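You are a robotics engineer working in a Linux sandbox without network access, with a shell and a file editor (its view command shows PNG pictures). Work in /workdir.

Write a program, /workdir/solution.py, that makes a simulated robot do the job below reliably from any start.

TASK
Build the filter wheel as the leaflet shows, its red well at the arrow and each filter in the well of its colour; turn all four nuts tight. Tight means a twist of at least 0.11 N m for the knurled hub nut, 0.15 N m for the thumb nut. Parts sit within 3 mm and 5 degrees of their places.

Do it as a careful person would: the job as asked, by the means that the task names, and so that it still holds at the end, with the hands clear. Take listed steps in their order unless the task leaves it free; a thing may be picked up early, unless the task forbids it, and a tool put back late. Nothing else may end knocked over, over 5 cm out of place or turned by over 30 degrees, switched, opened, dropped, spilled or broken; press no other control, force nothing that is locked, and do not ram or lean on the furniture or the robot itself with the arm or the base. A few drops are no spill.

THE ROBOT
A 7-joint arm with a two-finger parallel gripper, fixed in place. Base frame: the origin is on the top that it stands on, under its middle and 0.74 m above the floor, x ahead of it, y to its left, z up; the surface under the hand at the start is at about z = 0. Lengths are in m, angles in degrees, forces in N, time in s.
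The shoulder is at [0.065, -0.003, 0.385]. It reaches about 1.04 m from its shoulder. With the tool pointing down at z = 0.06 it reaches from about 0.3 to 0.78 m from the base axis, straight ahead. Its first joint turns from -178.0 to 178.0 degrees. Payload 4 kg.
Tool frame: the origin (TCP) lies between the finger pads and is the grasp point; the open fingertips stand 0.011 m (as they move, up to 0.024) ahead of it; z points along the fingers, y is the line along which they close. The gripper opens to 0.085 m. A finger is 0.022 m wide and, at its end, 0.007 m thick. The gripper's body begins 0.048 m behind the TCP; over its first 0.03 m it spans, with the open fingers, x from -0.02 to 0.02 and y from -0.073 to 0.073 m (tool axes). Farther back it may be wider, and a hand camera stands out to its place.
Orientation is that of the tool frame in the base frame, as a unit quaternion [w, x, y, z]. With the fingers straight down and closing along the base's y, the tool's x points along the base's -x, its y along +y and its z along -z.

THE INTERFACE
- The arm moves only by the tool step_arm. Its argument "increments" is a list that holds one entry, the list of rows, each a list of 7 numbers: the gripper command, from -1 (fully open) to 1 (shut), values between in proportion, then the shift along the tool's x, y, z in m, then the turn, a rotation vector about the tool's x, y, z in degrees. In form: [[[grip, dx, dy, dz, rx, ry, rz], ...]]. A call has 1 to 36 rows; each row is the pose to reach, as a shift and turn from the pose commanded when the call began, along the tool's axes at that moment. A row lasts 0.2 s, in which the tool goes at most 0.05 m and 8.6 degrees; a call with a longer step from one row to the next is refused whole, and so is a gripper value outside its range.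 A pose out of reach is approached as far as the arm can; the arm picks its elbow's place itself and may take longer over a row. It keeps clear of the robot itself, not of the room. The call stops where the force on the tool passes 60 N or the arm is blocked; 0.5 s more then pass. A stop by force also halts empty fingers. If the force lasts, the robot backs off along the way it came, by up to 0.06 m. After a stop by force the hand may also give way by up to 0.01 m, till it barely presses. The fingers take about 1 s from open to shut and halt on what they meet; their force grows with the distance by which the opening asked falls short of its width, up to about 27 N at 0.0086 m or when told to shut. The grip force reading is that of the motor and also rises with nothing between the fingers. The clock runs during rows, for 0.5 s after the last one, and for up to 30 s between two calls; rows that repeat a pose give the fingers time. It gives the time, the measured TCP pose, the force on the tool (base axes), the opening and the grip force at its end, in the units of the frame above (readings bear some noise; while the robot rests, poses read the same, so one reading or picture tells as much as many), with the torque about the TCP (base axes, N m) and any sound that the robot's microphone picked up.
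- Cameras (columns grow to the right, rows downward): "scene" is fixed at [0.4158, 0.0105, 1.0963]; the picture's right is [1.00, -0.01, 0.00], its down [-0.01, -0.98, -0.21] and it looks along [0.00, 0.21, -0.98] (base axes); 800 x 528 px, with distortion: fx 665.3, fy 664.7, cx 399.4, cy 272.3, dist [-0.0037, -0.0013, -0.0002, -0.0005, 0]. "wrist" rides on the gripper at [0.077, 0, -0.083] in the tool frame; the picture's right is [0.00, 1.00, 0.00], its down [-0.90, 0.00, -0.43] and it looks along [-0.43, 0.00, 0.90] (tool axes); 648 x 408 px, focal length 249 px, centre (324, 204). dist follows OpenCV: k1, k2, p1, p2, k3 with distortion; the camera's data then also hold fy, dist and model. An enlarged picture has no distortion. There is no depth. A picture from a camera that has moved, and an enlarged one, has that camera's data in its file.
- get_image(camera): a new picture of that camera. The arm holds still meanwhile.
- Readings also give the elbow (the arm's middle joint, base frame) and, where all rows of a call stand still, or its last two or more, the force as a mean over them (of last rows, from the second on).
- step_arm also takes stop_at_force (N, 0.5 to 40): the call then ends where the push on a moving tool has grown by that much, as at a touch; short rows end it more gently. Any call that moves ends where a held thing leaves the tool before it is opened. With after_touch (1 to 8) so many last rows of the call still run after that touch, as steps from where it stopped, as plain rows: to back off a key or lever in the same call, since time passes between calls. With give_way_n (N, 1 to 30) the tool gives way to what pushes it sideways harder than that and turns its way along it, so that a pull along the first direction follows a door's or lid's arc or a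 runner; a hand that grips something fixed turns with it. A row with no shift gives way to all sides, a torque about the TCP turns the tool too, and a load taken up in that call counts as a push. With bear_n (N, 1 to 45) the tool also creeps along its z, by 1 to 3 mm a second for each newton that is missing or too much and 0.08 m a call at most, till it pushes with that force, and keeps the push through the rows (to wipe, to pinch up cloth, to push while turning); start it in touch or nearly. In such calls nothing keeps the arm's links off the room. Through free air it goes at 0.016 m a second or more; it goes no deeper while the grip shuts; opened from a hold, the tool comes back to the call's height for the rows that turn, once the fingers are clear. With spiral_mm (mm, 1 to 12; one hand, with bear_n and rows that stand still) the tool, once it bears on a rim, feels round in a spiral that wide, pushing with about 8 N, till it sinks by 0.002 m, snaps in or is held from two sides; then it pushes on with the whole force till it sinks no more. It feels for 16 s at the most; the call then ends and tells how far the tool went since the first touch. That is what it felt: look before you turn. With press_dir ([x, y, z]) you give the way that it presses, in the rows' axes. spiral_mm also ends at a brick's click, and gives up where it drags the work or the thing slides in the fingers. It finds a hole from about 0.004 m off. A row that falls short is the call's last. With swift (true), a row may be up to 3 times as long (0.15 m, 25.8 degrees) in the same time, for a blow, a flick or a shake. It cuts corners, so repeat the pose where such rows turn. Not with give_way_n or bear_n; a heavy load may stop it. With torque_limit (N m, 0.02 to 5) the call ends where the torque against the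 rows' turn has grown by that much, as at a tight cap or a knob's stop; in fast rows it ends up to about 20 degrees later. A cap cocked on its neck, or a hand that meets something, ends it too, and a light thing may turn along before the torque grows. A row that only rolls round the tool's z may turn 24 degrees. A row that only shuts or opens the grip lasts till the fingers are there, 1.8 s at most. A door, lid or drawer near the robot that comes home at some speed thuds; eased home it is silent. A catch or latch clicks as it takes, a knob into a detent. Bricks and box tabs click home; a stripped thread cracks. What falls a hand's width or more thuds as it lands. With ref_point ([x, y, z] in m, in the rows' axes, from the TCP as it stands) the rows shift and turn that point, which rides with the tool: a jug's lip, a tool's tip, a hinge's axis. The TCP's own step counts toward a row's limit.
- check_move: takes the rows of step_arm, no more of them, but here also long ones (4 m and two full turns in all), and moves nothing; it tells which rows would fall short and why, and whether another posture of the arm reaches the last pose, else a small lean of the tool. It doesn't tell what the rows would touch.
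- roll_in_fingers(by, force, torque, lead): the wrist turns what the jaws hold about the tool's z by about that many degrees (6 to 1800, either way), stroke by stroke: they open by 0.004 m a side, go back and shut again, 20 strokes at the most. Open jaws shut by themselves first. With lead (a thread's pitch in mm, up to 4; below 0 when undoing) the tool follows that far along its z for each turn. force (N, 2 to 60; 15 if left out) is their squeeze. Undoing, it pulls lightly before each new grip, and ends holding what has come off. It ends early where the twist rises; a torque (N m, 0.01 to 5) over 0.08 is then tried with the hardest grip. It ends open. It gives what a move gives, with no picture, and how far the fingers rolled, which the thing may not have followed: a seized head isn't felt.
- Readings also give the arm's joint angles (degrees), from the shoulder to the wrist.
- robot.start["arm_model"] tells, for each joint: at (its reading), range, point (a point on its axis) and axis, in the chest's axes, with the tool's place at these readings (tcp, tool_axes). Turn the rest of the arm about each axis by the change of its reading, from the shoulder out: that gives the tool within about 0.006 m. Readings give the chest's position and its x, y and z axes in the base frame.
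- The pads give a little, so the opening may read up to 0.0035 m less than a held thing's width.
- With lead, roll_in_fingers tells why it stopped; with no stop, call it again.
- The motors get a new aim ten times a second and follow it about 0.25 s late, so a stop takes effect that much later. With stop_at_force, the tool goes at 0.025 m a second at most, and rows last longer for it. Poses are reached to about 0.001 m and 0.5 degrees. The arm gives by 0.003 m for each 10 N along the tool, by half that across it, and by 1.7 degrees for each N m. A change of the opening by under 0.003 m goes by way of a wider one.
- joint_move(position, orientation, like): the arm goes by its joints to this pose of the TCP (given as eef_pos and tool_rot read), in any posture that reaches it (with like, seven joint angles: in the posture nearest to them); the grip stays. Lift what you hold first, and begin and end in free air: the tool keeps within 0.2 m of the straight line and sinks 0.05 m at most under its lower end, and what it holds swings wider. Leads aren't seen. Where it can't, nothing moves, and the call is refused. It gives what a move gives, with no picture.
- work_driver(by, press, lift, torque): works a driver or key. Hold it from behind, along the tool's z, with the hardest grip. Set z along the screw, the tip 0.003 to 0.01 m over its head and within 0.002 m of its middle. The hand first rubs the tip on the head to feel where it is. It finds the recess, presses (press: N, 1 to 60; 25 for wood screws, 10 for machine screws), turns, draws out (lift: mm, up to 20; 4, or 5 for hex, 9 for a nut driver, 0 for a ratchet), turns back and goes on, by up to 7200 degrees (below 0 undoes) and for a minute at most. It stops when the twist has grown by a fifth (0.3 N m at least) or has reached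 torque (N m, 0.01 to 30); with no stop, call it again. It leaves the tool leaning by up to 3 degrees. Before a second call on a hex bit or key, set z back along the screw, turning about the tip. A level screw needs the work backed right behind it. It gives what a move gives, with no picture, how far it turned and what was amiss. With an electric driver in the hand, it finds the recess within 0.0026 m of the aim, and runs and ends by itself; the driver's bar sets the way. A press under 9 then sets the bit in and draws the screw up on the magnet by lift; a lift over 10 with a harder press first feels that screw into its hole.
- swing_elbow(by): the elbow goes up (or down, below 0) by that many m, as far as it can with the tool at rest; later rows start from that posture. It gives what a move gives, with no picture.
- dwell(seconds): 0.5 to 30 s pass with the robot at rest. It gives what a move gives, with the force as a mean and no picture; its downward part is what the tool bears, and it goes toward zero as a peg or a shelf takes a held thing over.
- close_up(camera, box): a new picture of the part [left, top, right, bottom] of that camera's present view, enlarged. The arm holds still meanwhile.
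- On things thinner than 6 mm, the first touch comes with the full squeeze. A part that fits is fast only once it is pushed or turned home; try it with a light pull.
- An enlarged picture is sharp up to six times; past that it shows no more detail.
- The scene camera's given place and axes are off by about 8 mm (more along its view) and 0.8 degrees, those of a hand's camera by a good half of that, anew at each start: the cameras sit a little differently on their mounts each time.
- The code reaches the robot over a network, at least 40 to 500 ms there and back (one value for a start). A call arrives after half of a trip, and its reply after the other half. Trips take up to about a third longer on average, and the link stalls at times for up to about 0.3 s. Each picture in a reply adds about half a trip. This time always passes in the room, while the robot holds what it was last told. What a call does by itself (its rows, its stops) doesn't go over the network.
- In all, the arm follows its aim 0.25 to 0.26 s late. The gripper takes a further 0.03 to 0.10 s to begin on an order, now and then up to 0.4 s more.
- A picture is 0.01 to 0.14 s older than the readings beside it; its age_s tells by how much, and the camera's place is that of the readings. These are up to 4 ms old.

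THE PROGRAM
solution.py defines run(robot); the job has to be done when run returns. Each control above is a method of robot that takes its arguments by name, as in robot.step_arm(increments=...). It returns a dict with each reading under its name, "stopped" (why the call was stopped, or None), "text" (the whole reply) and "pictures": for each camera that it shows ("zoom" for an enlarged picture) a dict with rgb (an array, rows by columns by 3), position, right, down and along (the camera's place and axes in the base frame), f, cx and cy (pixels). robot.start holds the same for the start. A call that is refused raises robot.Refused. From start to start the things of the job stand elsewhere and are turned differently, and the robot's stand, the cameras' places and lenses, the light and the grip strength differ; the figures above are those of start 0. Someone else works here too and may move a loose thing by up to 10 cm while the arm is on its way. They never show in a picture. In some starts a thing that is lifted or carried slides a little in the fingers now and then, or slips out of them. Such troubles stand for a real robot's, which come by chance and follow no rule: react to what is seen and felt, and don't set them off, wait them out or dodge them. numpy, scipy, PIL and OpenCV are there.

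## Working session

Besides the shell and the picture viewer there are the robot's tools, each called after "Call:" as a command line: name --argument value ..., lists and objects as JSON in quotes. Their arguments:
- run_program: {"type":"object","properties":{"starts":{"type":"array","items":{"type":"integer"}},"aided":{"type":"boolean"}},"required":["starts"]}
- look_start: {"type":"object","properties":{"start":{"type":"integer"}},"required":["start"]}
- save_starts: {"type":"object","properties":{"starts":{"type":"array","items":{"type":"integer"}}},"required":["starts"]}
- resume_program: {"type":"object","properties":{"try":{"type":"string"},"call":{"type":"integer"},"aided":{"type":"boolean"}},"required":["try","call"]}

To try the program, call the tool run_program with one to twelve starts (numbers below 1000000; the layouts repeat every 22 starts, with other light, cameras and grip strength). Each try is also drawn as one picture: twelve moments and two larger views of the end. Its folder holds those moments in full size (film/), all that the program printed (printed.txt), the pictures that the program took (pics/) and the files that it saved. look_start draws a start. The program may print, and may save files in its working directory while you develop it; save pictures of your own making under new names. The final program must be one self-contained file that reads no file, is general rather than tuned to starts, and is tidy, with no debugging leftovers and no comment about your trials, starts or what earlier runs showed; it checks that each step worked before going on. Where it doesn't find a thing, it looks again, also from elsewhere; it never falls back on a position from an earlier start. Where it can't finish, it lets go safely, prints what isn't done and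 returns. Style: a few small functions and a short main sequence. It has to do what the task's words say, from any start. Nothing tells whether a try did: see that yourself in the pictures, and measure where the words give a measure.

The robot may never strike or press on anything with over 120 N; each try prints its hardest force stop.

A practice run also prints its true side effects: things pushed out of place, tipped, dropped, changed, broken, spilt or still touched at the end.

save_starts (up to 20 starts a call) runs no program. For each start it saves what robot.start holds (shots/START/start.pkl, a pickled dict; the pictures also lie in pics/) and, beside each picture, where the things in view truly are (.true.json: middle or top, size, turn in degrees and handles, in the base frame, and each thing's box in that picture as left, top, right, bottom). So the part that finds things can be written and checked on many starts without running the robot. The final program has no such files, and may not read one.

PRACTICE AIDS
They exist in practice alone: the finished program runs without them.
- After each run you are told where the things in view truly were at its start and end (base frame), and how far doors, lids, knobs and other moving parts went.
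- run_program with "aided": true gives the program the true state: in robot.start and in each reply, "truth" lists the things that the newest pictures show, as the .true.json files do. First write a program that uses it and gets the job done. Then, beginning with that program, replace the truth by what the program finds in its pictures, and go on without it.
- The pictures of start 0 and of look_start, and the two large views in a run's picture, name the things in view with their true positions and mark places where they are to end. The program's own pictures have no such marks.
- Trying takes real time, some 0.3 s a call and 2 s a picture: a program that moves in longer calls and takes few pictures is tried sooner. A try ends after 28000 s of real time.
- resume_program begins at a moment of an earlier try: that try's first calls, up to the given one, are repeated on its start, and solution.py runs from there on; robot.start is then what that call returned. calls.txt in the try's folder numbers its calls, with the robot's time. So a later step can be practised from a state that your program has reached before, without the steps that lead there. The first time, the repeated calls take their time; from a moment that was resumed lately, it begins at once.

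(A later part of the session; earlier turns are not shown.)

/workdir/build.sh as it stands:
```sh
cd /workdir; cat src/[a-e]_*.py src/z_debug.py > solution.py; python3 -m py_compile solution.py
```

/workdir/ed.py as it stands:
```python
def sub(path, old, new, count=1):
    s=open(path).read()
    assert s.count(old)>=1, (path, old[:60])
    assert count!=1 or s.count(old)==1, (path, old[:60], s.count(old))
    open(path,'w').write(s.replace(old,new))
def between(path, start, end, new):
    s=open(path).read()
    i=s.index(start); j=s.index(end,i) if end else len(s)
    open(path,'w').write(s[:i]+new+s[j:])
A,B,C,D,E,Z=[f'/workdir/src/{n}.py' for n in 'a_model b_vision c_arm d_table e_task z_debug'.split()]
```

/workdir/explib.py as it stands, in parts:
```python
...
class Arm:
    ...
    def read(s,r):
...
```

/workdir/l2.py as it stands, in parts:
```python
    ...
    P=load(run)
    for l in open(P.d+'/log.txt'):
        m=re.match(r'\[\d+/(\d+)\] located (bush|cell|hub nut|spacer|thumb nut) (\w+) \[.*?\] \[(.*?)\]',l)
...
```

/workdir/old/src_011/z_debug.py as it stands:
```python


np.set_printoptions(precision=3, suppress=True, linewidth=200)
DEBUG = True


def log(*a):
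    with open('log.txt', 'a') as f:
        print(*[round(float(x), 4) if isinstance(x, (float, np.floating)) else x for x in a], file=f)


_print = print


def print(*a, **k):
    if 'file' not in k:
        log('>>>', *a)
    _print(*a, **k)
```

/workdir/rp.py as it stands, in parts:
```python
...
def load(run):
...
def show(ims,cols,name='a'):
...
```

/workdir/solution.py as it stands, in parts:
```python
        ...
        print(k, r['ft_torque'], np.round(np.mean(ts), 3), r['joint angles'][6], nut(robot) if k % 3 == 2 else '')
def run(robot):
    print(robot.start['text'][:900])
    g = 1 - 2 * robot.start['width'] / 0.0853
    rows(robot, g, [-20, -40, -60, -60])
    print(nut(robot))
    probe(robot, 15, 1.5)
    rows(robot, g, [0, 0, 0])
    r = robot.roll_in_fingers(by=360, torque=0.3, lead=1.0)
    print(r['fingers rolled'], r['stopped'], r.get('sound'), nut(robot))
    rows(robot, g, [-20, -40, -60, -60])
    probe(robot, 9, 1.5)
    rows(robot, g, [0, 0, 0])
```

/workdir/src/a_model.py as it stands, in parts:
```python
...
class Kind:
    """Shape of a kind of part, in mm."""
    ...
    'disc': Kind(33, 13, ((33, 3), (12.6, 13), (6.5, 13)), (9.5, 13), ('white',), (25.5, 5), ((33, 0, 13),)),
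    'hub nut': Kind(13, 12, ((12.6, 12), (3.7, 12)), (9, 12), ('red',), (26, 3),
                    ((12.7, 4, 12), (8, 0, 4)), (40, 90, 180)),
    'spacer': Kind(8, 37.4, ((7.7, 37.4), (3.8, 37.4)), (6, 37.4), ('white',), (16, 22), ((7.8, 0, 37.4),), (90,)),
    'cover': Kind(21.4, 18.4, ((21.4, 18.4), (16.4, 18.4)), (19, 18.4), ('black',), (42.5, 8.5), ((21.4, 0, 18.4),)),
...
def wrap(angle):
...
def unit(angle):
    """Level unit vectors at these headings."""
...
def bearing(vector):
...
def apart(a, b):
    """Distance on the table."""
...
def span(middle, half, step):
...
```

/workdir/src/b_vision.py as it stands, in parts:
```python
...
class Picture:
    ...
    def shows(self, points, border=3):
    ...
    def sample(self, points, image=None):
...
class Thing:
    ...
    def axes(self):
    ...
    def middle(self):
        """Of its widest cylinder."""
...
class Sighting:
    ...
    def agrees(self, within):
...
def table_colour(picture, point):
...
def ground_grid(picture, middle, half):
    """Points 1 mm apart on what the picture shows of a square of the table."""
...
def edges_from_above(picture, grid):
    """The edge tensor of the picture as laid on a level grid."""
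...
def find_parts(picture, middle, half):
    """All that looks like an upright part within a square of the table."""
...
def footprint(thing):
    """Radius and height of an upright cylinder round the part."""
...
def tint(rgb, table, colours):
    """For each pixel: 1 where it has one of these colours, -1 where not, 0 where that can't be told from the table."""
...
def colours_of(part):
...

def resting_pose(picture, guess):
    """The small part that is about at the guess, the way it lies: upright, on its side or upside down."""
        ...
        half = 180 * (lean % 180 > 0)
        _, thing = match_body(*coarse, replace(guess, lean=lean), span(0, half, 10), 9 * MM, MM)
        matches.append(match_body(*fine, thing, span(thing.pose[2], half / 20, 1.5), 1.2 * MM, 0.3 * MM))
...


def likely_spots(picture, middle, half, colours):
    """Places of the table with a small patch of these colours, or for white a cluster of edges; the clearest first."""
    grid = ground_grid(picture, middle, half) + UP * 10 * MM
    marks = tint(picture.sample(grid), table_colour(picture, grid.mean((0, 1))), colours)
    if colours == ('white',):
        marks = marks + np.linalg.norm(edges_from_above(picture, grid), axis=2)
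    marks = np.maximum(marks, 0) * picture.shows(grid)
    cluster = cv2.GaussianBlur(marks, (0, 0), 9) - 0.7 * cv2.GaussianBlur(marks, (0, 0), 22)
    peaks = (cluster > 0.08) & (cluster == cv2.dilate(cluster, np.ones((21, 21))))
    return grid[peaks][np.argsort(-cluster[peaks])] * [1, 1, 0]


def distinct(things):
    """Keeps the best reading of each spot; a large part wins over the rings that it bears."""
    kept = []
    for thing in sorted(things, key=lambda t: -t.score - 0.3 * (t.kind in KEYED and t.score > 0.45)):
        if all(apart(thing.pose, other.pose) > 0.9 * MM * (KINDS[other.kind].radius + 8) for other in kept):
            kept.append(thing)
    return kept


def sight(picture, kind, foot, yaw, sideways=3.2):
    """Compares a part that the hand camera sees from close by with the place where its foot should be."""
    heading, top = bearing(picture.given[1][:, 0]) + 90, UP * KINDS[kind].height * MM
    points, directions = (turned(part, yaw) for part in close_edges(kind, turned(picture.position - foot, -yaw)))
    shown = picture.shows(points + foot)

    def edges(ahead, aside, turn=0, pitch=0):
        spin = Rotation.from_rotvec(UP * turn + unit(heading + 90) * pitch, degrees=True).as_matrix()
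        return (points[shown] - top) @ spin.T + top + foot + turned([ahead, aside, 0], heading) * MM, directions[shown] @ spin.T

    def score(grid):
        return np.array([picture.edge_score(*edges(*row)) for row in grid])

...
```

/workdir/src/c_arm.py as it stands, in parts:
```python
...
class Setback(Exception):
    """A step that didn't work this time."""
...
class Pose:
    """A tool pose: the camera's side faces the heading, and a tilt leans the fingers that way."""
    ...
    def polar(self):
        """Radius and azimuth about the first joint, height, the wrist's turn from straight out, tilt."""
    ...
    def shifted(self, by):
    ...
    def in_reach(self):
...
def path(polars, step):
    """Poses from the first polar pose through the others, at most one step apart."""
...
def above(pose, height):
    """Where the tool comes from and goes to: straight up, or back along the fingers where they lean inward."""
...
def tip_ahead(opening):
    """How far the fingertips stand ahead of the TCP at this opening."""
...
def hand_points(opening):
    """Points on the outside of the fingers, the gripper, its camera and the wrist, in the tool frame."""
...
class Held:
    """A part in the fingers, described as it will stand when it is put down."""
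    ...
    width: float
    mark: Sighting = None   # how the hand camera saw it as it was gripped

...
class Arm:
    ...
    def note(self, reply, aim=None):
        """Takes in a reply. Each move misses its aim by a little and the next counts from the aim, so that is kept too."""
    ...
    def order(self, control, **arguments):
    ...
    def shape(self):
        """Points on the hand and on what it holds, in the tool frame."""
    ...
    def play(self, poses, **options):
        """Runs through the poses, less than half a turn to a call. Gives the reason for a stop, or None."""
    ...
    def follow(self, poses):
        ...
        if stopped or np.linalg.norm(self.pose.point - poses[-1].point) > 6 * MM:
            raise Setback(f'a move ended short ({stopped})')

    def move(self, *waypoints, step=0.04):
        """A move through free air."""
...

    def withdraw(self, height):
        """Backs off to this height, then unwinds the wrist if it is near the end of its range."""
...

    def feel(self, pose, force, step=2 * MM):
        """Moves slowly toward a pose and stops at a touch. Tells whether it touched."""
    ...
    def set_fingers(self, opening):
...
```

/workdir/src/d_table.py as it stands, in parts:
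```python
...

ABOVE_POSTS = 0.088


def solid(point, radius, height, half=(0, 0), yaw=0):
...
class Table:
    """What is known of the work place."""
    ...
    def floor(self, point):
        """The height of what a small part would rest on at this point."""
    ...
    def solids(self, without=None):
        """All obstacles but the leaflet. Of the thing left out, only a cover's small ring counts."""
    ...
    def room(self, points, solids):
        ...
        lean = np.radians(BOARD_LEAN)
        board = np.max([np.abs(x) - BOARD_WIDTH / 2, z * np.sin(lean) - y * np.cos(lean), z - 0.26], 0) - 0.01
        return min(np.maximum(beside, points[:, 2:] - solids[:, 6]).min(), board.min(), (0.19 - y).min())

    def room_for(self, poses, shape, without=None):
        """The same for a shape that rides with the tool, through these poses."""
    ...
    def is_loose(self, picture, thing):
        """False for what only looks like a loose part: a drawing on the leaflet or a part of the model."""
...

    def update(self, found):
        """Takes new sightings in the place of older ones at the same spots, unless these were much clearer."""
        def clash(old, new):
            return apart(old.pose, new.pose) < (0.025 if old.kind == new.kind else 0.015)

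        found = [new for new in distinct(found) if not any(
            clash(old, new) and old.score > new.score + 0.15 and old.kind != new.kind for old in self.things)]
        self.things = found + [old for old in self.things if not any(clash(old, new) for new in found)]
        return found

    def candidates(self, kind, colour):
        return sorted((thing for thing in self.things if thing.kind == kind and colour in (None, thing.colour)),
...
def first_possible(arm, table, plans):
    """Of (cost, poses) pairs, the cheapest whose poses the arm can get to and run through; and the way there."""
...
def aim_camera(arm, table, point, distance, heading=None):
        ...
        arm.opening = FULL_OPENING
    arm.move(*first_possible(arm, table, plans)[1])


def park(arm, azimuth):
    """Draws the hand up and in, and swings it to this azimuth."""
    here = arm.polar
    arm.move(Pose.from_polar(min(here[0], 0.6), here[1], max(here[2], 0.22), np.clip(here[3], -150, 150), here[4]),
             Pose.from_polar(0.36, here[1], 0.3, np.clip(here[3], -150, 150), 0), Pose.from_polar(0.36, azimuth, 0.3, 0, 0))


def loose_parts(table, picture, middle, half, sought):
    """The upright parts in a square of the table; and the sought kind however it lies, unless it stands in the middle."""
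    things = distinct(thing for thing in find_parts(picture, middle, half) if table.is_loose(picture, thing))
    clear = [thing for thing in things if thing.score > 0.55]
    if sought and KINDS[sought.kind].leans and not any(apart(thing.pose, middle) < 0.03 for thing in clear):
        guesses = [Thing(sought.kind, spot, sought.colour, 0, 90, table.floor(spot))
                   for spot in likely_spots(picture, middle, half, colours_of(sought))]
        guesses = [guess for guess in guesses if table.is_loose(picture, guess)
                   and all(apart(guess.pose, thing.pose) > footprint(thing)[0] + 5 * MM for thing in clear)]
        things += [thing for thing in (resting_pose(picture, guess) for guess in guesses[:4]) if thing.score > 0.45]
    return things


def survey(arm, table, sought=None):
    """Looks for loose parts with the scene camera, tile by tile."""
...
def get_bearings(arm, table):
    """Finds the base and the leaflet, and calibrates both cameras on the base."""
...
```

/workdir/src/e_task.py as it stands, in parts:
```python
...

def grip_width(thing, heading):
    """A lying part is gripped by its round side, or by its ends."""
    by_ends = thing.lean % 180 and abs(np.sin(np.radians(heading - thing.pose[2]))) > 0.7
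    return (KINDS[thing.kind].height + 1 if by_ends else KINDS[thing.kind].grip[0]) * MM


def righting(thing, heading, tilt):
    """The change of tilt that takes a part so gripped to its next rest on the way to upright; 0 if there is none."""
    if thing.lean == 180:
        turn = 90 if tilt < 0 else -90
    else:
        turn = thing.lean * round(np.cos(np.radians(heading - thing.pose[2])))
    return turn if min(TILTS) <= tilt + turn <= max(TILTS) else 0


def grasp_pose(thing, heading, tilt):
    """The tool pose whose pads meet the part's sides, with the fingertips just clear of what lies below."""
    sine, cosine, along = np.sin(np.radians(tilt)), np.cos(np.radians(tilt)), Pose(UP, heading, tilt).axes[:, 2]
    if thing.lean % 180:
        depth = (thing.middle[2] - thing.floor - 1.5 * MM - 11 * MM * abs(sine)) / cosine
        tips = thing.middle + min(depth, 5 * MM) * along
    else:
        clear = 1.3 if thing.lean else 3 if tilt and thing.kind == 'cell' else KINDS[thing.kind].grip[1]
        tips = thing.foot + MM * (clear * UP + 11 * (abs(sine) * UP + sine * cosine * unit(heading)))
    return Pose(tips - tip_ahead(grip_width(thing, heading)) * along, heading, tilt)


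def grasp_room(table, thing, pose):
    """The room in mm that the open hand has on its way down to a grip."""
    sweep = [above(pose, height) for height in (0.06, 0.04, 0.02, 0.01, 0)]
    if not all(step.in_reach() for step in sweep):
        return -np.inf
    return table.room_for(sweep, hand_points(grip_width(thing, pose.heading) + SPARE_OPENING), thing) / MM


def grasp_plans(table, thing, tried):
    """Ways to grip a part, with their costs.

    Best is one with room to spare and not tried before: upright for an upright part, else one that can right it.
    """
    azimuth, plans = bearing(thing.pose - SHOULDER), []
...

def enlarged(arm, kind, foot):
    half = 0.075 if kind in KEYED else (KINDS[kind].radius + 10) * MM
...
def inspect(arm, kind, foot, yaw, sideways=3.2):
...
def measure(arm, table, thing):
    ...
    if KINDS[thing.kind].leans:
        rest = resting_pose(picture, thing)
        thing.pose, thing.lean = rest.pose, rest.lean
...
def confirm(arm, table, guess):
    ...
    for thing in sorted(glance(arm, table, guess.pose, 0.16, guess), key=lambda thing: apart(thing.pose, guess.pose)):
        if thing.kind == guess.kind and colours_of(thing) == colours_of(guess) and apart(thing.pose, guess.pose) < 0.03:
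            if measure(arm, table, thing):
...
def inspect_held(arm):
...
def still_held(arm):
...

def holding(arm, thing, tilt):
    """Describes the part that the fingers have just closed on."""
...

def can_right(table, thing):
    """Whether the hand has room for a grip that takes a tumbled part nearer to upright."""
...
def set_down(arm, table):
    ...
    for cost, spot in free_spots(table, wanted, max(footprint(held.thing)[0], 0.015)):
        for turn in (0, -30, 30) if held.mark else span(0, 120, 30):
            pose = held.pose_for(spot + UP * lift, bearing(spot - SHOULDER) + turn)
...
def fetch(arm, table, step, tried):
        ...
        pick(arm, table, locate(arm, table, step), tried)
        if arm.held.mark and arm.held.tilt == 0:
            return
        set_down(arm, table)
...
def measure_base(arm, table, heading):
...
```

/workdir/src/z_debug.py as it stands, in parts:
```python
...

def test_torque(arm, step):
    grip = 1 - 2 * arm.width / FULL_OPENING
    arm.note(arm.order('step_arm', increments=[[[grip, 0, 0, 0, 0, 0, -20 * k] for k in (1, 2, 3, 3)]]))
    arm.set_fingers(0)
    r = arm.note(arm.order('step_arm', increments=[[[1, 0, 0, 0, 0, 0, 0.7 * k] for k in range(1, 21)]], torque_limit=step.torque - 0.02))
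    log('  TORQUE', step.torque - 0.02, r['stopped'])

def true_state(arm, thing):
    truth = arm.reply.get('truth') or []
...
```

```bash
cd /workdir && for f in runs/016_start10[6-9]/log.txt runs/016_start11*/log.txt; do grep -H ">>>" $f | grep -v "is built" | sed "s/runs\/016_start//; s/\/log.txt//; s/a move ended short//; s/; the commanded pose is now the measured one//" | cut -c1-140; done | head -60; sed -n '/^\[31[0-9]/p' runs/016_start104/log.txt | cut -c1-200; sed -n '/^\[1[78][0-9]/p' runs/016_start105/log.txt | cut -c1-200
```

```text
107:[373/124] >>> thumb nut:  (stopped in row 1: the held thing left the tool) 718.8 [0.85  0.201 0.091] 0.0001
107:[420/139] >>> thumb nut: it slid in the fingers 772.7 [0.386 0.393 0.115] 0.0213
107:[435/144] >>> thumb nut: it is no longer where it was seen 791.0 [0.444 0.462 0.045] 0.0335
107:[463/152] >>> Stopped at the thumb nut: the nut did not run down and come tight. Not done: thumb nut, thumb nut, thumb nut
108:[146/56] >>> white cell: it slid in the fingers 223.1 [0.41  0.268 0.119] 0.0277
108:[210/76] >>> blue cell: stopped in row 2: the held thing left the tool 302.5 [0.684 0.271 0.042] 0.0
108:[493/157] >>> thumb nut:  (stopped in row 1: the held thing left the tool) 1182.2 [0.78  0.169 0.091] 0.0003
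108:[532/170] >>> thumb nut: it slid in the fingers 1223.0 [0.526 0.234 0.117] 0.0227
108:[567/180] >>> thumb nut: it does not go in 1266.9 [0.524 0.235 0.139] 0.0221
108:[601/190] >>> thumb nut: it does not go in 1307.1 [0.526 0.236 0.14 ] 0.0214
108:[616/195] >>> thumb nut: it is no longer where it was seen 1323.5 [0.595 0.273 0.047] 0.0334
108:[630/201] >>> thumb nut: the fingers missed it 1336.6 [0.595 0.271 0.028] 0.0212
108:[641/206] >>> thumb nut: it is no longer where it was seen 1346.8 [0.596 0.272 0.046] 0.0327
108:[652/211] >>> thumb nut: it is no longer where it was seen 1357.8 [0.595 0.272 0.047] 0.0325
108:[681/221] >>> thumb nut: it does not go in 1392.0 [0.525 0.236 0.141] 0.0229
108:[715/231] >>> thumb nut: it does not go in 1434.0 [0.526 0.234 0.139] 0.0228
108:[730/236] >>> thumb nut: it is no longer where it was seen 1451.0 [0.596 0.27  0.046] 0.0326
108:[761/246] >>> thumb nut: it does not go in 1487.4 [0.523 0.235 0.139] 0.0212
108:[763/248] >>> Stopped at the thumb nut: it failed again and again. Not done: thumb nut
109:[36/18] >>> bush:  (stopped in row 6: the held thing left the tool) 86.1 [0.416 0.078 0.044] 0.0001
109:[159/57] >>> red cell:  (stopped in row 8: the held thing left the tool) 268.3 [0.532 0.219 0.152] 0.0001
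109:[194/70] >>> white cell: it is no longer where it was seen 320.0 [0.261 0.15  0.048] 0.0385
109:[216/79] >>> white cell: it slid in the fingers 350.7 [0.412 0.218 0.12 ] 0.0273
109:[500/164] >>> thumb nut:  (stopped in row 1: the held thing left the tool) 1150.5 [0.661 0.341 0.089] 0.0003
109:[549/180] >>> thumb nut: it slid in the fingers 1387.1 [0.525 0.183 0.118] 0.0222
109:[584/190] >>> thumb nut: it does not go in 1436.2 [0.524 0.183 0.14 ] 0.0212
109:[607/198] >>> thumb nut: it slid in the fingers 1466.4 [0.525 0.183 0.117] 0.0213
109:[625/204] >>> thumb nut: the fingers missed it 1491.0 [0.604 0.172 0.028] 0.021
109:[656/214] >>> thumb nut: it does not go in 1533.3 [0.525 0.183 0.14 ] 0.0228
109:[671/219] >>> thumb nut: it is no longer where it was seen 1553.8 [0.591 0.208 0.047] 0.0328
109:[682/224] >>> thumb nut: it is no longer where it was seen 1566.8 [0.59  0.208 0.047] 0.0325
109:[693/229] >>> thumb nut: it is no longer where it was seen 1579.6 [0.592 0.209 0.047] 0.033
109:[712/237] >>> thumb nut: it slid in the fingers 1603.0 [0.525 0.183 0.116] 0.0228
109:[736/245] >>> thumb nut: it slid in the fingers 1635.6 [0.527 0.183 0.116] 0.0213
109:[771/255] >>> thumb nut: it does not go in 1685.2 [0.525 0.183 0.14 ] 0.0227
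109:[806/265] >>> thumb nut: it does not go in 1735.4 [0.525 0.183 0.14 ] 0.023
109:[808/267] >>> Stopped at the thumb nut: it failed again and again. Not done: thumb nut
112:[65/34] >>> Stopped at the bush: it is nowhere to be found. Not done: bush, wheel, green cell, yellow cell, red cell, white cell, purple
114:[145/56] >>> white cell: it slid in the fingers 226.9 [0.413 0.268 0.121] 0.0273
114:[181/68] >>> purple cell: it is no longer where it was seen 273.6 [0.839 0.437 0.045] 0.038
114:[425/141] >>> thumb nut: stopped in row 1: the held thing left the tool 782.0 [0.618 0.217 0.046] 0.0001
114:[530/170] >>> thumb nut: it does not go in 1276.9 [0.524 0.235 0.141] 0.0213
114:[553/178] >>> thumb nut: it slid in the fingers 1303.6 [0.523 0.235 0.116] 0.0214
114:[568/183] >>> thumb nut: it is no longer where it was seen 1320.0 [0.596 0.271 0.046] 0.0333
114:[599/193] >>> thumb nut: it does not go in 1357.4 [0.526 0.234 0.14 ] 0.021
114:[634/203] >>> thumb nut: it does not go in 1401.8 [0.525 0.235 0.14 ] 0.0213
114:[658/211] >>> thumb nut: it slid in the fingers 1429.8 [0.526 0.234 0.116] 0.021
114:[673/216] >>> thumb nut: it is no longer where it was seen 1447.9 [0.596 0.269 0.047] 0.0332
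114:[692/224] >>> thumb nut: it slid in the fingers 1467.3 [0.525 0.235 0.116] 0.0208
114:[711/230] >>> thumb nut: the fingers missed it 1490.3 [0.596 0.271 0.029] 0.0212
114:[730/238] >>> thumb nut: it slid in the fingers 1510.1 [0.525 0.235 0.114] 0.0227
114:[766/248] >>> thumb nut: it does not go in 1555.1 [0.525 0.234 0.14 ] 0.0227
114:[781/253] >>> thumb nut: it is no longer where it was seen 1572.4 [0.597 0.27  0.048] 0.0329
114:[783/255] >>> Stopped at the thumb nut: it failed again and again. Not done: thumb nut
[310/106]   sight spacer [ 0.251 -0.384  0.     0.   ] 1.0303
[311/106]   over [-0.632 -1.098] -0.0418
[312/106]   touch True 50.4992 [-0.2, -0.7, 0.2]
[313/106]   spiral None
[314/106]   touch False -1.4022 [0.7, -4.8, 11.8]
[315/106] >>> spacer: a move ended short (None) 626.1 [0.461 0.371 0.134] 0.0147
[174/66]   sight cell [ 0.768 -0.441  0.     0.   ] 0.3941
[174/66] located cell red [-0.191  0.979  0.464] [549.42  292.798   0.   ] 0.7801
[177/67]   sight cell [-3.257  1.252  0.     0.   ] 0.3305
[177/67] >>> red cell: it is no longer where it was seen 276.7 [0.549 0.293 0.049] 0.0384
[185/71]   sight cell [0.397 0.557 0.    0.   ] 0.4225
[185/71] located cell red [ 0.579 -0.682  0.   ] [548.84 293.48   0.  ] 0.7736
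[188/72]   sight cell [-2.934  0.332  0.     0.   ] 0.326
[188/72] >>> red cell: it is no longer where it was seen 287.9 [0.549 0.293 0.048] 0.0377
```

```bash
cd /workdir && cat > e1.py <<'EOF'
from ed import *
sub(A, """    'hub nut': Kind(13, 12, ((12.6, 12), (3.7, 12)), (9, 12), ('red',), (26, 3),
                    ((12.7, 4, 12), (8, 0, 4)), (40, 90, 180)),
""", """    'hub nut': Kind(13, 12, ((12.6, 12), (3.7, 12)), (9, 12), ('red',), (26, 3), ((12.7, 0, 12),), (90,)),
""")
between(B, "def likely_spots", "def sight(", '''def likely_spots(picture, middle, half, colours):
    """Places of the table with a small patch of these colours, or for white a cluster of edges; the clearest first."""
    grid = ground_grid(picture, middle, half) + UP * 10 * MM
    marks = tint(picture.sample(grid), table_colour(picture, grid.mean((0, 1))), colours)
    if colours == ('white',):
        marks = marks + np.linalg.norm(edges_from_above(picture, grid), axis=2)
    smooth = cv2.GaussianBlur(np.maximum(marks, 0) * picture.shows(grid), (0, 0), 10)
    xx, xy, yy = (cv2.Sobel(smooth, -1, 2 - k, k) * 25 for k in range(3))
    cluster = -(xx + yy) / 2 - np.hypot((xx - yy) / 2, xy)    # the weaker curvature, which a long edge lacks
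    peaks = (cluster > 0.025) & (cluster == cv2.dilate(cluster, np.ones((21, 21))))
    return grid[peaks][np.argsort(-cluster[peaks])] * [1, 1, 0]


def rank(thing):
    """A large part wins over the rings that it bears."""
    return thing.score + 0.3 * (thing.kind in KEYED and thing.score > 0.45)


def covers(thing, other):
    return apart(thing.pose, other.pose) < 0.85 * (KINDS[thing.kind].radius + 8) * MM


def distinct(things):
    """Keeps the best reading of each spot."""
    kept = []
    for thing in sorted(things, key=rank, reverse=True):
        if not any(covers(other, thing) for other in kept):
            kept.append(thing)
    return kept


''')
EOF
python3 e1.py && cat > t2.py <<'EOF'
exec(open('rp.py').read())
log=lambda *a:None
cases=[('017_start211',20,'thumb nut',None,(0.625,0.234)),('017_start204',94,'thumb nut',None,(0.615,0.133)),('017_start206',41,'thumb nut',None,(0.591,0.272)),('017_start209',100,'thumb nut',None,(0.623,-0.321)),
('017_start200',19,'spacer',None,(0.296,-0.159)),('017_start204',82,'spacer',None,(0.459,0.397)),('017_start205',29,'spacer',None,(0.126,0.511)),('017_start202',21,'hub nut',None,(0.341,0.121)),
('017_start207',49,'spacer',None,(0.376,0.367)),('017_start209',85,'spacer',None,(0.48,0.309)),('017_start201',19,'cell','white',(0.525,-0.013)),('017_start208',33,'cell','white',(0.633,-0.039)),('017_start204',24,'bush',None,(0.446,0.507)),('017_start202',72,'bush',None,(0.553,0.15))]
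for run,i,kind,col,xy in cases:
    P=load(run); p=P(i); m=np.r_[xy,0]
    s=Thing(kind,m,col,0,90)
    sp=likely_spots(p,m,0.16,colours_of(s))
    d=apart(sp,m); k=int(np.argmin(d))
    r=resting_pose(p,Thing(kind,sp[k],col,0,90))
    print(run,i,kind,'n',len(sp),'rank',k,'d',round(d[k]*1e3,1),'->',round(apart(r.pose,m)*1e3,1),r.lean,round(r.score,2))
EOF
python3 t2.py
```

```text
017_start211 20 thumb nut n 2 rank 0 d 2.4 -> 0.9 90 0.92
017_start204 94 thumb nut n 2 rank 1 d 5.5 -> 2.6 90 0.83
017_start206 41 thumb nut n 2 rank 0 d 2.4 -> 1.3 180 0.85
017_start209 100 thumb nut n 2 rank 1 d 3.0 -> 0.5 90 0.88
017_start200 19 spacer n 8 rank 4 d 12.6 -> 2.1 90 0.54
017_start204 82 spacer n 15 rank 2 d 20.2 -> 11.9 0 0.24
017_start205 29 spacer n 9 rank 3 d 12.7 -> 4.7 90 0.39
017_start202 21 hub nut n 2 rank 0 d 1.1 -> 0.9 90 1.13
017_start207 49 spacer n 18 rank 0 d 11.2 -> 2.8 90 0.72
017_start209 85 spacer n 13 rank 7 d 11.6 -> 2.1 90 0.55
017_start201 19 cell n 10 rank 0 d 10.3 -> 1.2 90 0.98
017_start208 33 cell n 18 rank 5 d 16.3 -> 5.3 90 0.36
017_start204 24 bush n 8 rank 0 d 2.2 -> 1.8 90 0.85
017_start202 72 bush n 2 rank 1 d 2.2 -> 0.9 90 0.91
```

```bash
cd /workdir && cat > e2.py <<'EOF'
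from ed import *
between(B, "def likely_spots", "def rank(", '''def likely_spots(picture, middle, half, colours):
    """Places of the table with a small patch of these colours, or for white of any contrast; the clearest first."""
    grid = ground_grid(picture, middle, half) + UP * 10 * MM
    rgb, shown = picture.sample(grid), picture.shows(grid)
    table = table_colour(picture, grid.mean((0, 1)))
    marks = tint(rgb, table, colours)
    if colours == ('white',):
        grey = np.uint8(np.where(shown, rgb.mean(2), table.mean()))
        contrast = np.abs(np.log((grey + 20.0) / (cv2.medianBlur(grey, 41) + 20.0)))
        marks = marks + np.minimum(contrast / 0.3, 1)
    marks = np.float32(np.maximum(marks, 0) * shown)
    cluster = cv2.GaussianBlur(marks, (0, 0), 9) - 0.7 * cv2.GaussianBlur(marks, (0, 0), 22)
    peaks = (cluster > 0.08) & (cluster == cv2.dilate(cluster, np.ones((21, 21))))
    return grid[peaks][np.argsort(-cluster[peaks])] * [1, 1, 0]


''')
EOF
python3 e2.py; python3 t2.py
```

```text
017_start211 20 thumb nut n 2 rank 0 d 2.4 -> 0.9 90 0.92
017_start204 94 thumb nut n 2 rank 1 d 4.6 -> 2.6 90 0.84
017_start206 41 thumb nut n 2 rank 0 d 2.4 -> 1.3 180 0.85
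017_start209 100 thumb nut n 2 rank 1 d 3.0 -> 0.5 90 0.88
017_start200 19 spacer n 7 rank 0 d 9.2 -> 3.3 90 0.48
017_start204 82 spacer n 11 rank 1 d 8.5 -> 1.6 90 0.74
017_start205 29 spacer n 8 rank 0 d 9.7 -> 2.4 90 0.54
017_start202 21 hub nut n 1 rank 0 d 1.1 -> 0.9 90 1.13
017_start207 49 spacer n 12 rank 2 d 11.2 -> 2.8 90 0.72
017_start209 85 spacer n 12 rank 6 d 12.5 -> 6.3 90 0.71
017_start201 19 cell n 6 rank 0 d 4.1 -> 0.9 90 0.96
017_start208 33 cell n 11 rank 0 d 4.0 -> 2.0 90 0.75
017_start204 24 bush n 4 rank 0 d 2.2 -> 1.8 90 0.85
017_start202 72 bush n 1 rank 0 d 18.2 -> 22.7 0 0.67
```

```bash
cd /workdir && cat > t3.py <<'EOF'
exec(open('rp.py').read())
log=lambda *a:None
cases=[('017_start200',19,(0.296,-0.159)),('017_start204',82,(0.459,0.397)),('017_start205',29,(0.126,0.511)),('017_start207',49,(0.376,0.367)),('017_start209',85,(0.48,0.309))]
ims=[];ims2=[]
for run,i,xy in cases:
    P=load(run); p=P(i); m=np.r_[xy,0]
    grid = ground_grid(p, m, 0.16) + UP * 10 * MM
    rgb, shown = p.sample(grid), p.shows(grid)
    table = table_colour(p, grid.mean((0, 1)))
    grey = np.uint8(np.where(shown, rgb.mean(2), table.mean()))
    contrast = np.abs(np.log((grey + 20.0) / (cv2.medianBlur(grey, 41) + 20.0)))
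    im=np.uint8(rgb).copy()
    sp=likely_spots(p,m,0.16,('white',))
    for k,q in enumerate(sp[:8]):
        c=np.int32((q-grid[0,0])[:2]*1000); cv2.putText(im,str(k),(int(c[0])-4,int(c[1])+4),0,0.45,(255,0,255),1)
    f=lambda a:cv2.copyMakeBorder(a,0,322-a.shape[0],0,322-a.shape[1],cv2.BORDER_CONSTANT)
    ims.append(f(im)); ims2.append(f(np.uint8(np.dstack([np.minimum(contrast/0.3,1)*255]*3))))
show(ims+ims2,5)
EOF
python3 t3.py
```

```text
(no output)
```

View /workdir/v/a.png

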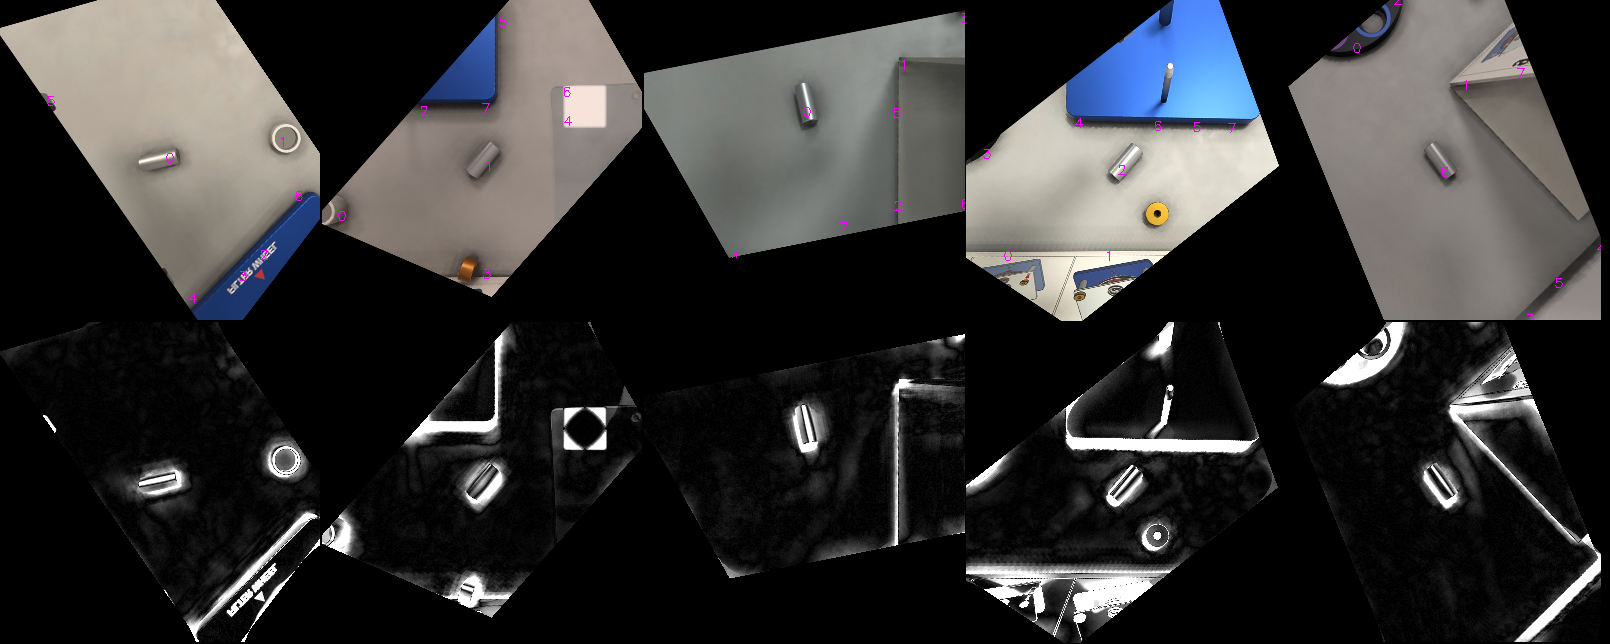

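```bash
cd /workdir && cat > e3.py <<'EOF'
from ed import *
between(B, "def likely_spots", "def rank(", '''def likely_spots(picture, middle, half, colours, known):
    """Small patches of these colours, or for white of any contrast, beside the known things; the clearest first."""
    grid = ground_grid(picture, middle, half) + UP * 10 * MM
    rgb, shown = picture.sample(grid), picture.shows(grid)
    table = table_colour(picture, grid.mean((0, 1)))
    marks = tint(rgb, table, colours)
    if colours == ('white',):
        grey = np.uint8(np.where(shown, rgb.mean(2), table.mean()))
        marks = marks + np.minimum(np.abs(np.log((grey + 20.0) / (cv2.medianBlur(grey, 41) + 20.0))) / 0.2, 1)
    for thing in known:
        shown &= apart(grid, thing.pose) > footprint(thing)[0] + 3 * MM
    smooth = cv2.GaussianBlur(np.float32(np.maximum(marks, 0) * shown), (0, 0), 12)
    xx, xy, yy = (cv2.Sobel(smooth, -1, 2 - k, k) * 36 for k in range(3))
    compact = -(xx + yy) / 2 - np.hypot((xx - yy) / 2, xy)    # the weaker curvature, which a long edge lacks
    peaks = (compact > 0.035) & (compact == cv2.dilate(compact, np.ones((21, 21))))
    return grid[peaks][np.argsort(-compact[peaks])] * [1, 1, 0]


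''')
sub(B, "span(0, half, 10), 9 * MM, MM)", "span(0, half, 10), reach, MM)")
sub(B, "def resting_pose(picture, guess):", "def resting_pose(picture, guess, reach=9 * MM):")
EOF
python3 e3.py; sed -i 's/sp=likely_spots(p,m,0.16,colours_of(s))/sp=likely_spots(p,m,0.16,colours_of(s),[t for t in distinct(find_parts(p,m,0.16)) if t.score>0.65 and t.kind!=kind]); t0=time.time()/; s/Thing(kind,sp\[k\],col,0,90))/Thing(kind,sp[k],col,0,90),0.013)/; s/r.lean,round(r.score,2))/r.lean,round(r.score,2),round(time.time()-t0,2))/' t2.py; python3 t2.py
```

```text
017_start211 20 thumb nut n 2 rank 0 d 2.4 -> 0.9 90 0.92 2.01
017_start204 94 thumb nut n 2 rank 1 d 4.6 -> 2.6 90 0.84 2.61
017_start206 41 thumb nut n 2 rank 0 d 2.4 -> 1.3 180 0.85 1.85
017_start209 100 thumb nut n 1 rank 0 d 3.0 -> 0.5 90 0.88 2.11
017_start200 19 spacer n 8 rank 0 d 12.6 -> 2.1 90 0.55 1.69
017_start204 82 spacer n 11 rank 3 d 7.0 -> 1.7 90 0.73 0.98
017_start205 29 spacer n 6 rank 0 d 6.6 -> 1.8 90 0.57 0.9
017_start202 21 hub nut n 2 rank 0 d 1.6 -> 0.9 90 1.14 0.7
017_start207 49 spacer n 14 rank 1 d 10.8 -> 2.8 90 0.71 1.43
017_start209 85 spacer n 10 rank 7 d 7.0 -> 6.3 90 0.71 0.95
017_start201 19 cell n 6 rank 0 d 5.3 -> 0.9 90 0.96 1.07
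017_start208 33 cell n 14 rank 0 d 3.0 -> 2.0 90 0.75 0.97
017_start204 24 bush n 5 rank 0 d 2.8 -> 1.8 90 0.86 1.39
017_start202 72 bush n 1 rank 0 d 0.8 -> 0.9 90 0.9 1.31
```

```bash
cd /workdir && cat > e4.py <<'EOF'
from ed import *
sub(B, "def resting_pose(picture, guess, reach=9 * MM):", "def resting_pose(picture, guess, reach):")
between(D, "def loose_parts", "def survey", '''def loose_parts(table, picture, middle, half, sought):
    """The upright parts in a square of the table; and the sought kind however it lies, unless it stands in the middle."""
    things = distinct(thing for thing in find_parts(picture, middle, half) if table.is_loose(picture, thing))
    if sought and KINDS[sought.kind].leans and not any(
            is_like(thing, sought) and thing.score > 0.5 and apart(thing.pose, middle) < 0.02 for thing in things):
        spots = likely_spots(picture, middle, half, colours_of(sought), [thing for thing in things if thing.score > 0.65])
        guesses = [Thing(sought.kind, spot, sought.colour, 0, 90, table.floor(spot)) for spot in spots]
        rests = [resting_pose(picture, guess, 13 * MM) for guess in [g for g in guesses if table.is_loose(picture, g)][:6]]
        things += [thing for thing in rests if thing.score > 0.45]
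    return things


''')
sub(B, "def resting_pose(", '''def is_like(part, other):
    return part.kind == other.kind and colours_of(part) == colours_of(other)


def resting_pose(''')
between(D, "    def update(self, found):", "    def candidates", '''    def update(self, found):
        """Takes new sightings in the place of older ones at the same spots, unless these were much clearer."""
        found = [new for new in distinct(found) if not any(
            covers(old, new) and rank(old) > rank(new) + 0.1 and old.kind != new.kind for old in self.things)]
        self.things = found + [old for old in self.things if not any(
            apart(old.pose, new.pose) < (0.02 if old.kind == new.kind else 0.015) for new in found)]
        return found

''')
sub(D, """        board = np.max([np.abs(x) - BOARD_WIDTH / 2, z * np.sin(lean) - y * np.cos(lean), z - 0.26], 0) - 0.01
        return min(np.maximum(beside, points[:, 2:] - solids[:, 6]).min(), board.min(), (0.19 - y).min())
""", """        board = np.max([np.abs(x) - BOARD_WIDTH / 2, z * np.sin(lean) - y * np.cos(lean), z - 0.26], 0)
        return min(np.maximum(beside, points[:, 2:] - solids[:, 6]).min(),
                   (board - np.minimum(z / 8, 0.01)).min(), (WALL - y).min())
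""")
sub(D, "ABOVE_POSTS = 0.088\n", "ABOVE_POSTS = 0.088\nWALL = 0.145    # the hand stays within this far behind the leaflet's foot, which leaves room for the forearm\n")
between(D, "def park(", "def loose_parts", '''def park(arm, azimuth):
    """Draws the hand up and in, and swings it to this azimuth."""
    radius, here, height, turn, _ = arm.polar
    turn = np.clip(turn, -150, 150)
    arm.go_toward([[min(radius, 0.6), here, max(height, 0.22), turn, 0], [0.36, here, 0.3, turn, 0], [0.36, azimuth, 0.3, 0, 0]], 0.04)


''')
between(C, "    def withdraw", "    def feel", '''    def go_toward(self, polars, step):
        """A move through free air that need only go as far as the arm can."""
        poses = path([self.polar, *np.array(polars)], step)
        if self.play(poses + poses[-1:]):
            raise Setback(f'a move ended short ({self.reply["stopped"]})')

    def withdraw(self, height):
        """Backs off to this height, then unwinds the wrist if it is near the end of its range."""
        top = above(self.aim, max(height - self.aim.point[2], 0)).polar
        top[3] = self.polar[3] + wrap(top[3] - self.polar[3])
        self.go_toward([top, np.r_[top[:3], np.clip(top[3], -150, 150), top[4]]], 0.02)

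    def raise_elbow(self):
        """Brings the elbow back up if steep poses have made it drift to one side."""
        wrist = self.pose.point - WRIST_BACK * self.axes[:, 2]
        aside = (self.reply['elbow'] - SHOULDER) @ unit(bearing(wrist - SHOULDER) + 90)
        if abs(aside) > 0.1:
            self.note(self.order('swing_elbow', by=0.3))
            log('  ELBOW', aside, (self.reply['elbow'] - SHOULDER) @ unit(bearing(wrist - SHOULDER) + 90), self.reply['stopped'], self.reply['joint angles'])

''')
sub(D, "    arm.move(*first_possible(arm, table, plans)[1])\n", "    arm.move(*first_possible(arm, table, plans)[1])\n    arm.raise_elbow()\n")

between(E, "def grip_width", "def enlarged", '''def grip_width(thing, heading):
    """A lying part is gripped by its round side, by its ends, or askew."""
    kind, skew = KINDS[thing.kind], np.radians(heading - thing.pose[2]) * (thing.lean % 180 > 0)
    return (kind.grip[0] * abs(np.cos(skew)) + (kind.height + 1) * abs(np.sin(skew))) * MM


def righting(thing, heading, tilt):
    """The change of tilt that takes a part so gripped to its next rest on the way to upright; 0 if there is none."""
    if thing.lean == 180:
        turn = 90 if tilt < 0 else -90
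    else:
        along = np.cos(np.radians(heading - thing.pose[2]))
        turn = thing.lean * np.sign(along) * (abs(along) > 0.99)
    return turn if min(TILTS) <= tilt + turn <= max(TILTS) else 0


def grasp_pose(thing, heading, tilt):
    """The tool pose whose pads meet the part's sides, with the fingertips just clear of what lies below."""
    sine, cosine, along = np.sin(np.radians(tilt)), np.cos(np.radians(tilt)), Pose(UP, heading, tilt).axes[:, 2]
    if thing.lean % 180:
        depth = (thing.middle[2] - thing.floor - 1.5 * MM - 11 * MM * abs(sine)) / cosine
        tips = thing.middle + min(depth, 5 * MM) * along
    else:
        clear = 1.3 if thing.lean else 3 if tilt and thing.kind == 'cell' else KINDS[thing.kind].grip[1]
        tips = thing.foot + MM * (clear * UP + 11 * (abs(sine) * UP + sine * cosine * unit(heading)))
    return Pose(tips - tip_ahead(grip_width(thing, heading)) * along, heading, tilt)


def grasp_room(table, thing, pose):
    """The room in mm that the hand has on its way down to a grip, and as it closes."""
    sweep, width = [above(pose, height) for height in (0.06, 0.04, 0.02, 0.01, 0)], grip_width(thing, pose.heading)
    if not all(step.in_reach() for step in sweep):
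        return -np.inf
    return min(table.room_for(sweep, hand_points(width + SPARE_OPENING), thing),
               table.room_for([pose], hand_points(width), thing)) / MM


def grasp_poses(thing):
    """Grips to choose from, each with a cost for being rough: askew, or with the part off the middle of the pads."""
    azimuth = bearing(thing.pose - SHOULDER)
    for tilt in TILTS:
        if thing.lean % 180:
            headings = thing.pose[2] + np.arange(4) * 90
        else:
            headings = span(azimuth, 150 if tilt == 0 else 120 if thing.lean else 60, 10)
        yield from ((0, grasp_pose(thing, heading, tilt)) for heading in headings)
        if tilt in (0, -16, 20, 40) and KINDS[thing.kind].leans:
            for heading in thing.pose[2] + np.arange(20) * 18:
                for shift in (-6 * MM, 0, 6 * MM):
                    yield 45, grasp_pose(thing, heading, tilt).shifted(shift * unit(heading))


def grasp_plans(table, thing, tried):
    """Ways to grip a part, with their costs.

    Best is one with room to spare and not tried before: upright for an upright part, else one that can right it.
    """
    plans = []
    for roughness, pose in grasp_poses(thing):
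        final_turn = wrap(pose.heading - thing.pose[2] + table.base[2] - bearing(table.base - SHOULDER))
        room = grasp_room(table, thing, pose)
        if room < -2 or thing.kind in KEYED and not pose.tilt and abs(final_turn) > 140:
            continue
        change = righting(thing, pose.heading, pose.tilt)
        if change:
            cost = abs(pose.tilt + change / 2 - 9) + 5 * (pose.tilt > 0) - 60
        else:
            cost = 30 * (pose.tilt != 0) + abs(pose.tilt) / 2
        repeats = sum(abs(wrap(2 * (pose.heading - heading))) < 50 for heading in tried)
        cost += roughness + abs(pose.polar[3]) / 30 + 15 * repeats - 8 * min(room, 3) - min(room, 12)
        plans.append((cost, [above(pose, 0.06), pose]))
    return plans


''')
sub(E, "rest = resting_pose(picture, thing)", "rest = resting_pose(picture, thing, 9 * MM)")
sub(E, "if thing.kind == guess.kind and colours_of(thing) == colours_of(guess) and apart(thing.pose, guess.pose) < 0.03:", "if is_like(thing, guess) and apart(thing.pose, guess.pose) < 0.03:")
between(E, "def holding", "def can_right", '''def holding(arm, thing, pose):
    """Describes the part that the fingers have just closed on. One gripped askew has turned to fit them."""
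    turn, width = righting(thing, pose.heading, pose.tilt), grip_width(thing, pose.heading) - MM
    righted = replace(thing, lean=thing.lean - abs(turn))
    offset = (thing.middle - arm.pose.point) @ arm.axes * [1, 0, 1]
    offset -= (righted.middle - righted.foot) @ Pose(UP, 0, pose.tilt + turn).axes
    yaw = 180 * (turn < 0) if turn else thing.pose[2] - arm.pose.heading
    if thing.lean % 180 and not turn and 9 * MM < arm.width < width:
        width = arm.width
    return Held(righted, offset, yaw, pose.tilt + turn, width)


def pick(arm, table, thing, tried):
    """Grips a part and lifts it."""
    arm.opening = KINDS[thing.kind].grip[0] * MM + SPARE_OPENING
    (start, pose), waypoints = first_possible(arm, table, grasp_plans(table, thing, tried))
    arm.opening = grip_width(thing, pose.heading) + SPARE_OPENING
    arm.move(*waypoints, above(pose, 0.03 if thing.lean else footprint(thing)[1] + (10 - KINDS[thing.kind].grip[1]) * MM))
    if not (thing.lean or inspect(arm, thing.kind, thing.foot, thing.pose[2]).agrees(2.5)):
        raise Setback('it is no longer where it was seen')
    tried.append(pose.heading)
    if arm.feel(pose, 5, 4 * MM) and arm.pose.point[2] > pose.point[2] + 2 * MM:
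        raise Setback('the fingers met something')
    if np.linalg.norm(arm.pose.point - pose.point) > 1.2 * MM:
        arm.move(pose)
    arm.set_fingers(0)
    arm.held = holding(arm, thing, pose)
    log('picked', pose.polar, 'err', (arm.pose.point - pose.point) * 1e3, 'width', arm.width, 'to', arm.held.tilt, arm.held.thing.lean, 'off', arm.held.offset * 1e3, 'room', grasp_room(table, thing, pose))
    if not thing.lean and pose.tilt == 0 and abs(arm.held.offset[0]) < 3 * MM:
        arm.held.mark = inspect_held(arm)
    if not still_held(arm) or arm.held.mark and not arm.held.mark.agrees(4):
        arm.held = None
        raise Setback('the fingers missed it')
    tried.pop()
    table.things.remove(thing)
    arm.move(start)


''')
sub(E, "        if arm.held.mark and arm.held.tilt == 0:\n", "        if arm.held.mark:\n")
sub(E, "for turn in (0, -30, 30) if held.mark else span(0, 120, 30):", "for turn in span(0, 120 if held.thing.lean or abs(held.tilt) > 30 else 30, 30):")
sub(C, "    mark: Sighting = None   # how the hand camera saw it as it was gripped", "    mark: Sighting = None   # how the hand camera saw it, if the grip is upright and centred")
between(E, "def run(robot):", None, '''def run(robot):
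    arm, table, steps = Arm(robot), Table(), leaflet_steps()
    try:
        get_bearings(arm, table)
        while steps:
            carry_out(arm, table, steps[0])
            steps.pop(0)
        print('The filter wheel is built.')
    except (Setback, Unfinished) as trouble:
        print(f'Stopped at the {steps[0].name}: {trouble}. Not done:', ', '.join(step.name for step in steps))
    try:
        recover(arm, table)
        if DEBUG:
            wheel_turn(measure_base(arm, table, arm.polar[1]), table)
        park(arm, -20)
    except Setback as trouble:
        print(f'The hand could not be parked: {trouble}.')
''')
between(Z, "def test_torque", "def true_state", '''def test_torque(arm, step):
    pass


''')
EOF
python3 e4.py && sh build.sh && cat > torq.py <<'EOF'


def leaflet_steps(_all=leaflet_steps):
    return [s for s in _all() if s.kind != 'cell']


def true_wheel(arm, table):
    pass


def test_torque(arm, step):
    robot = arm.robot
    def nut():
        r = robot.get_image(camera='wrist')
        return [(t['centre'][2], t['yaw']) for t in r.get('truth', []) if 'nut' in t['name'] and apart(t['centre'], arm.pose.point) < 0.01]
    def rows(g, a, **k):
        return arm.note(robot.step_arm(increments=[[[g, 0, 0, 0, 0, 0, x] for x in a]], **k))
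    def probe(n, d):
        rows(g, [-20, -40, -60, -60])
        log('  open', nut())
        r = rows(1, [0, 0, 0])
        log('  closed', r['width'], r['grip_force'], nut())
        for k in range(n):
            r = rows(1, [d, d, d])
            ts = [robot.dwell(seconds=0.5)['ft_torque'][2] for _ in range(5)]
            log('  T', k, np.round(np.mean(ts), 3), r['joint angles'][6], nut() if k % 2 == 1 else '')
        rows(g, [0, 0, 0])
        log('  opened', nut())
    g = 1 - 2 * arm.width / FULL_OPENING
    log('TORQUE', step.name, nut())
    probe(10, 1.5)
    r = arm.note(robot.roll_in_fingers(by=360, torque=step.torque + 0.1, lead=1.0))
    log('  second roll', r['fingers rolled'], r['stopped'], r.get('sound'), nut())
    probe(8, 1.5)
EOF
cat torq.py >> solution.py
```

```text
(no output)
```

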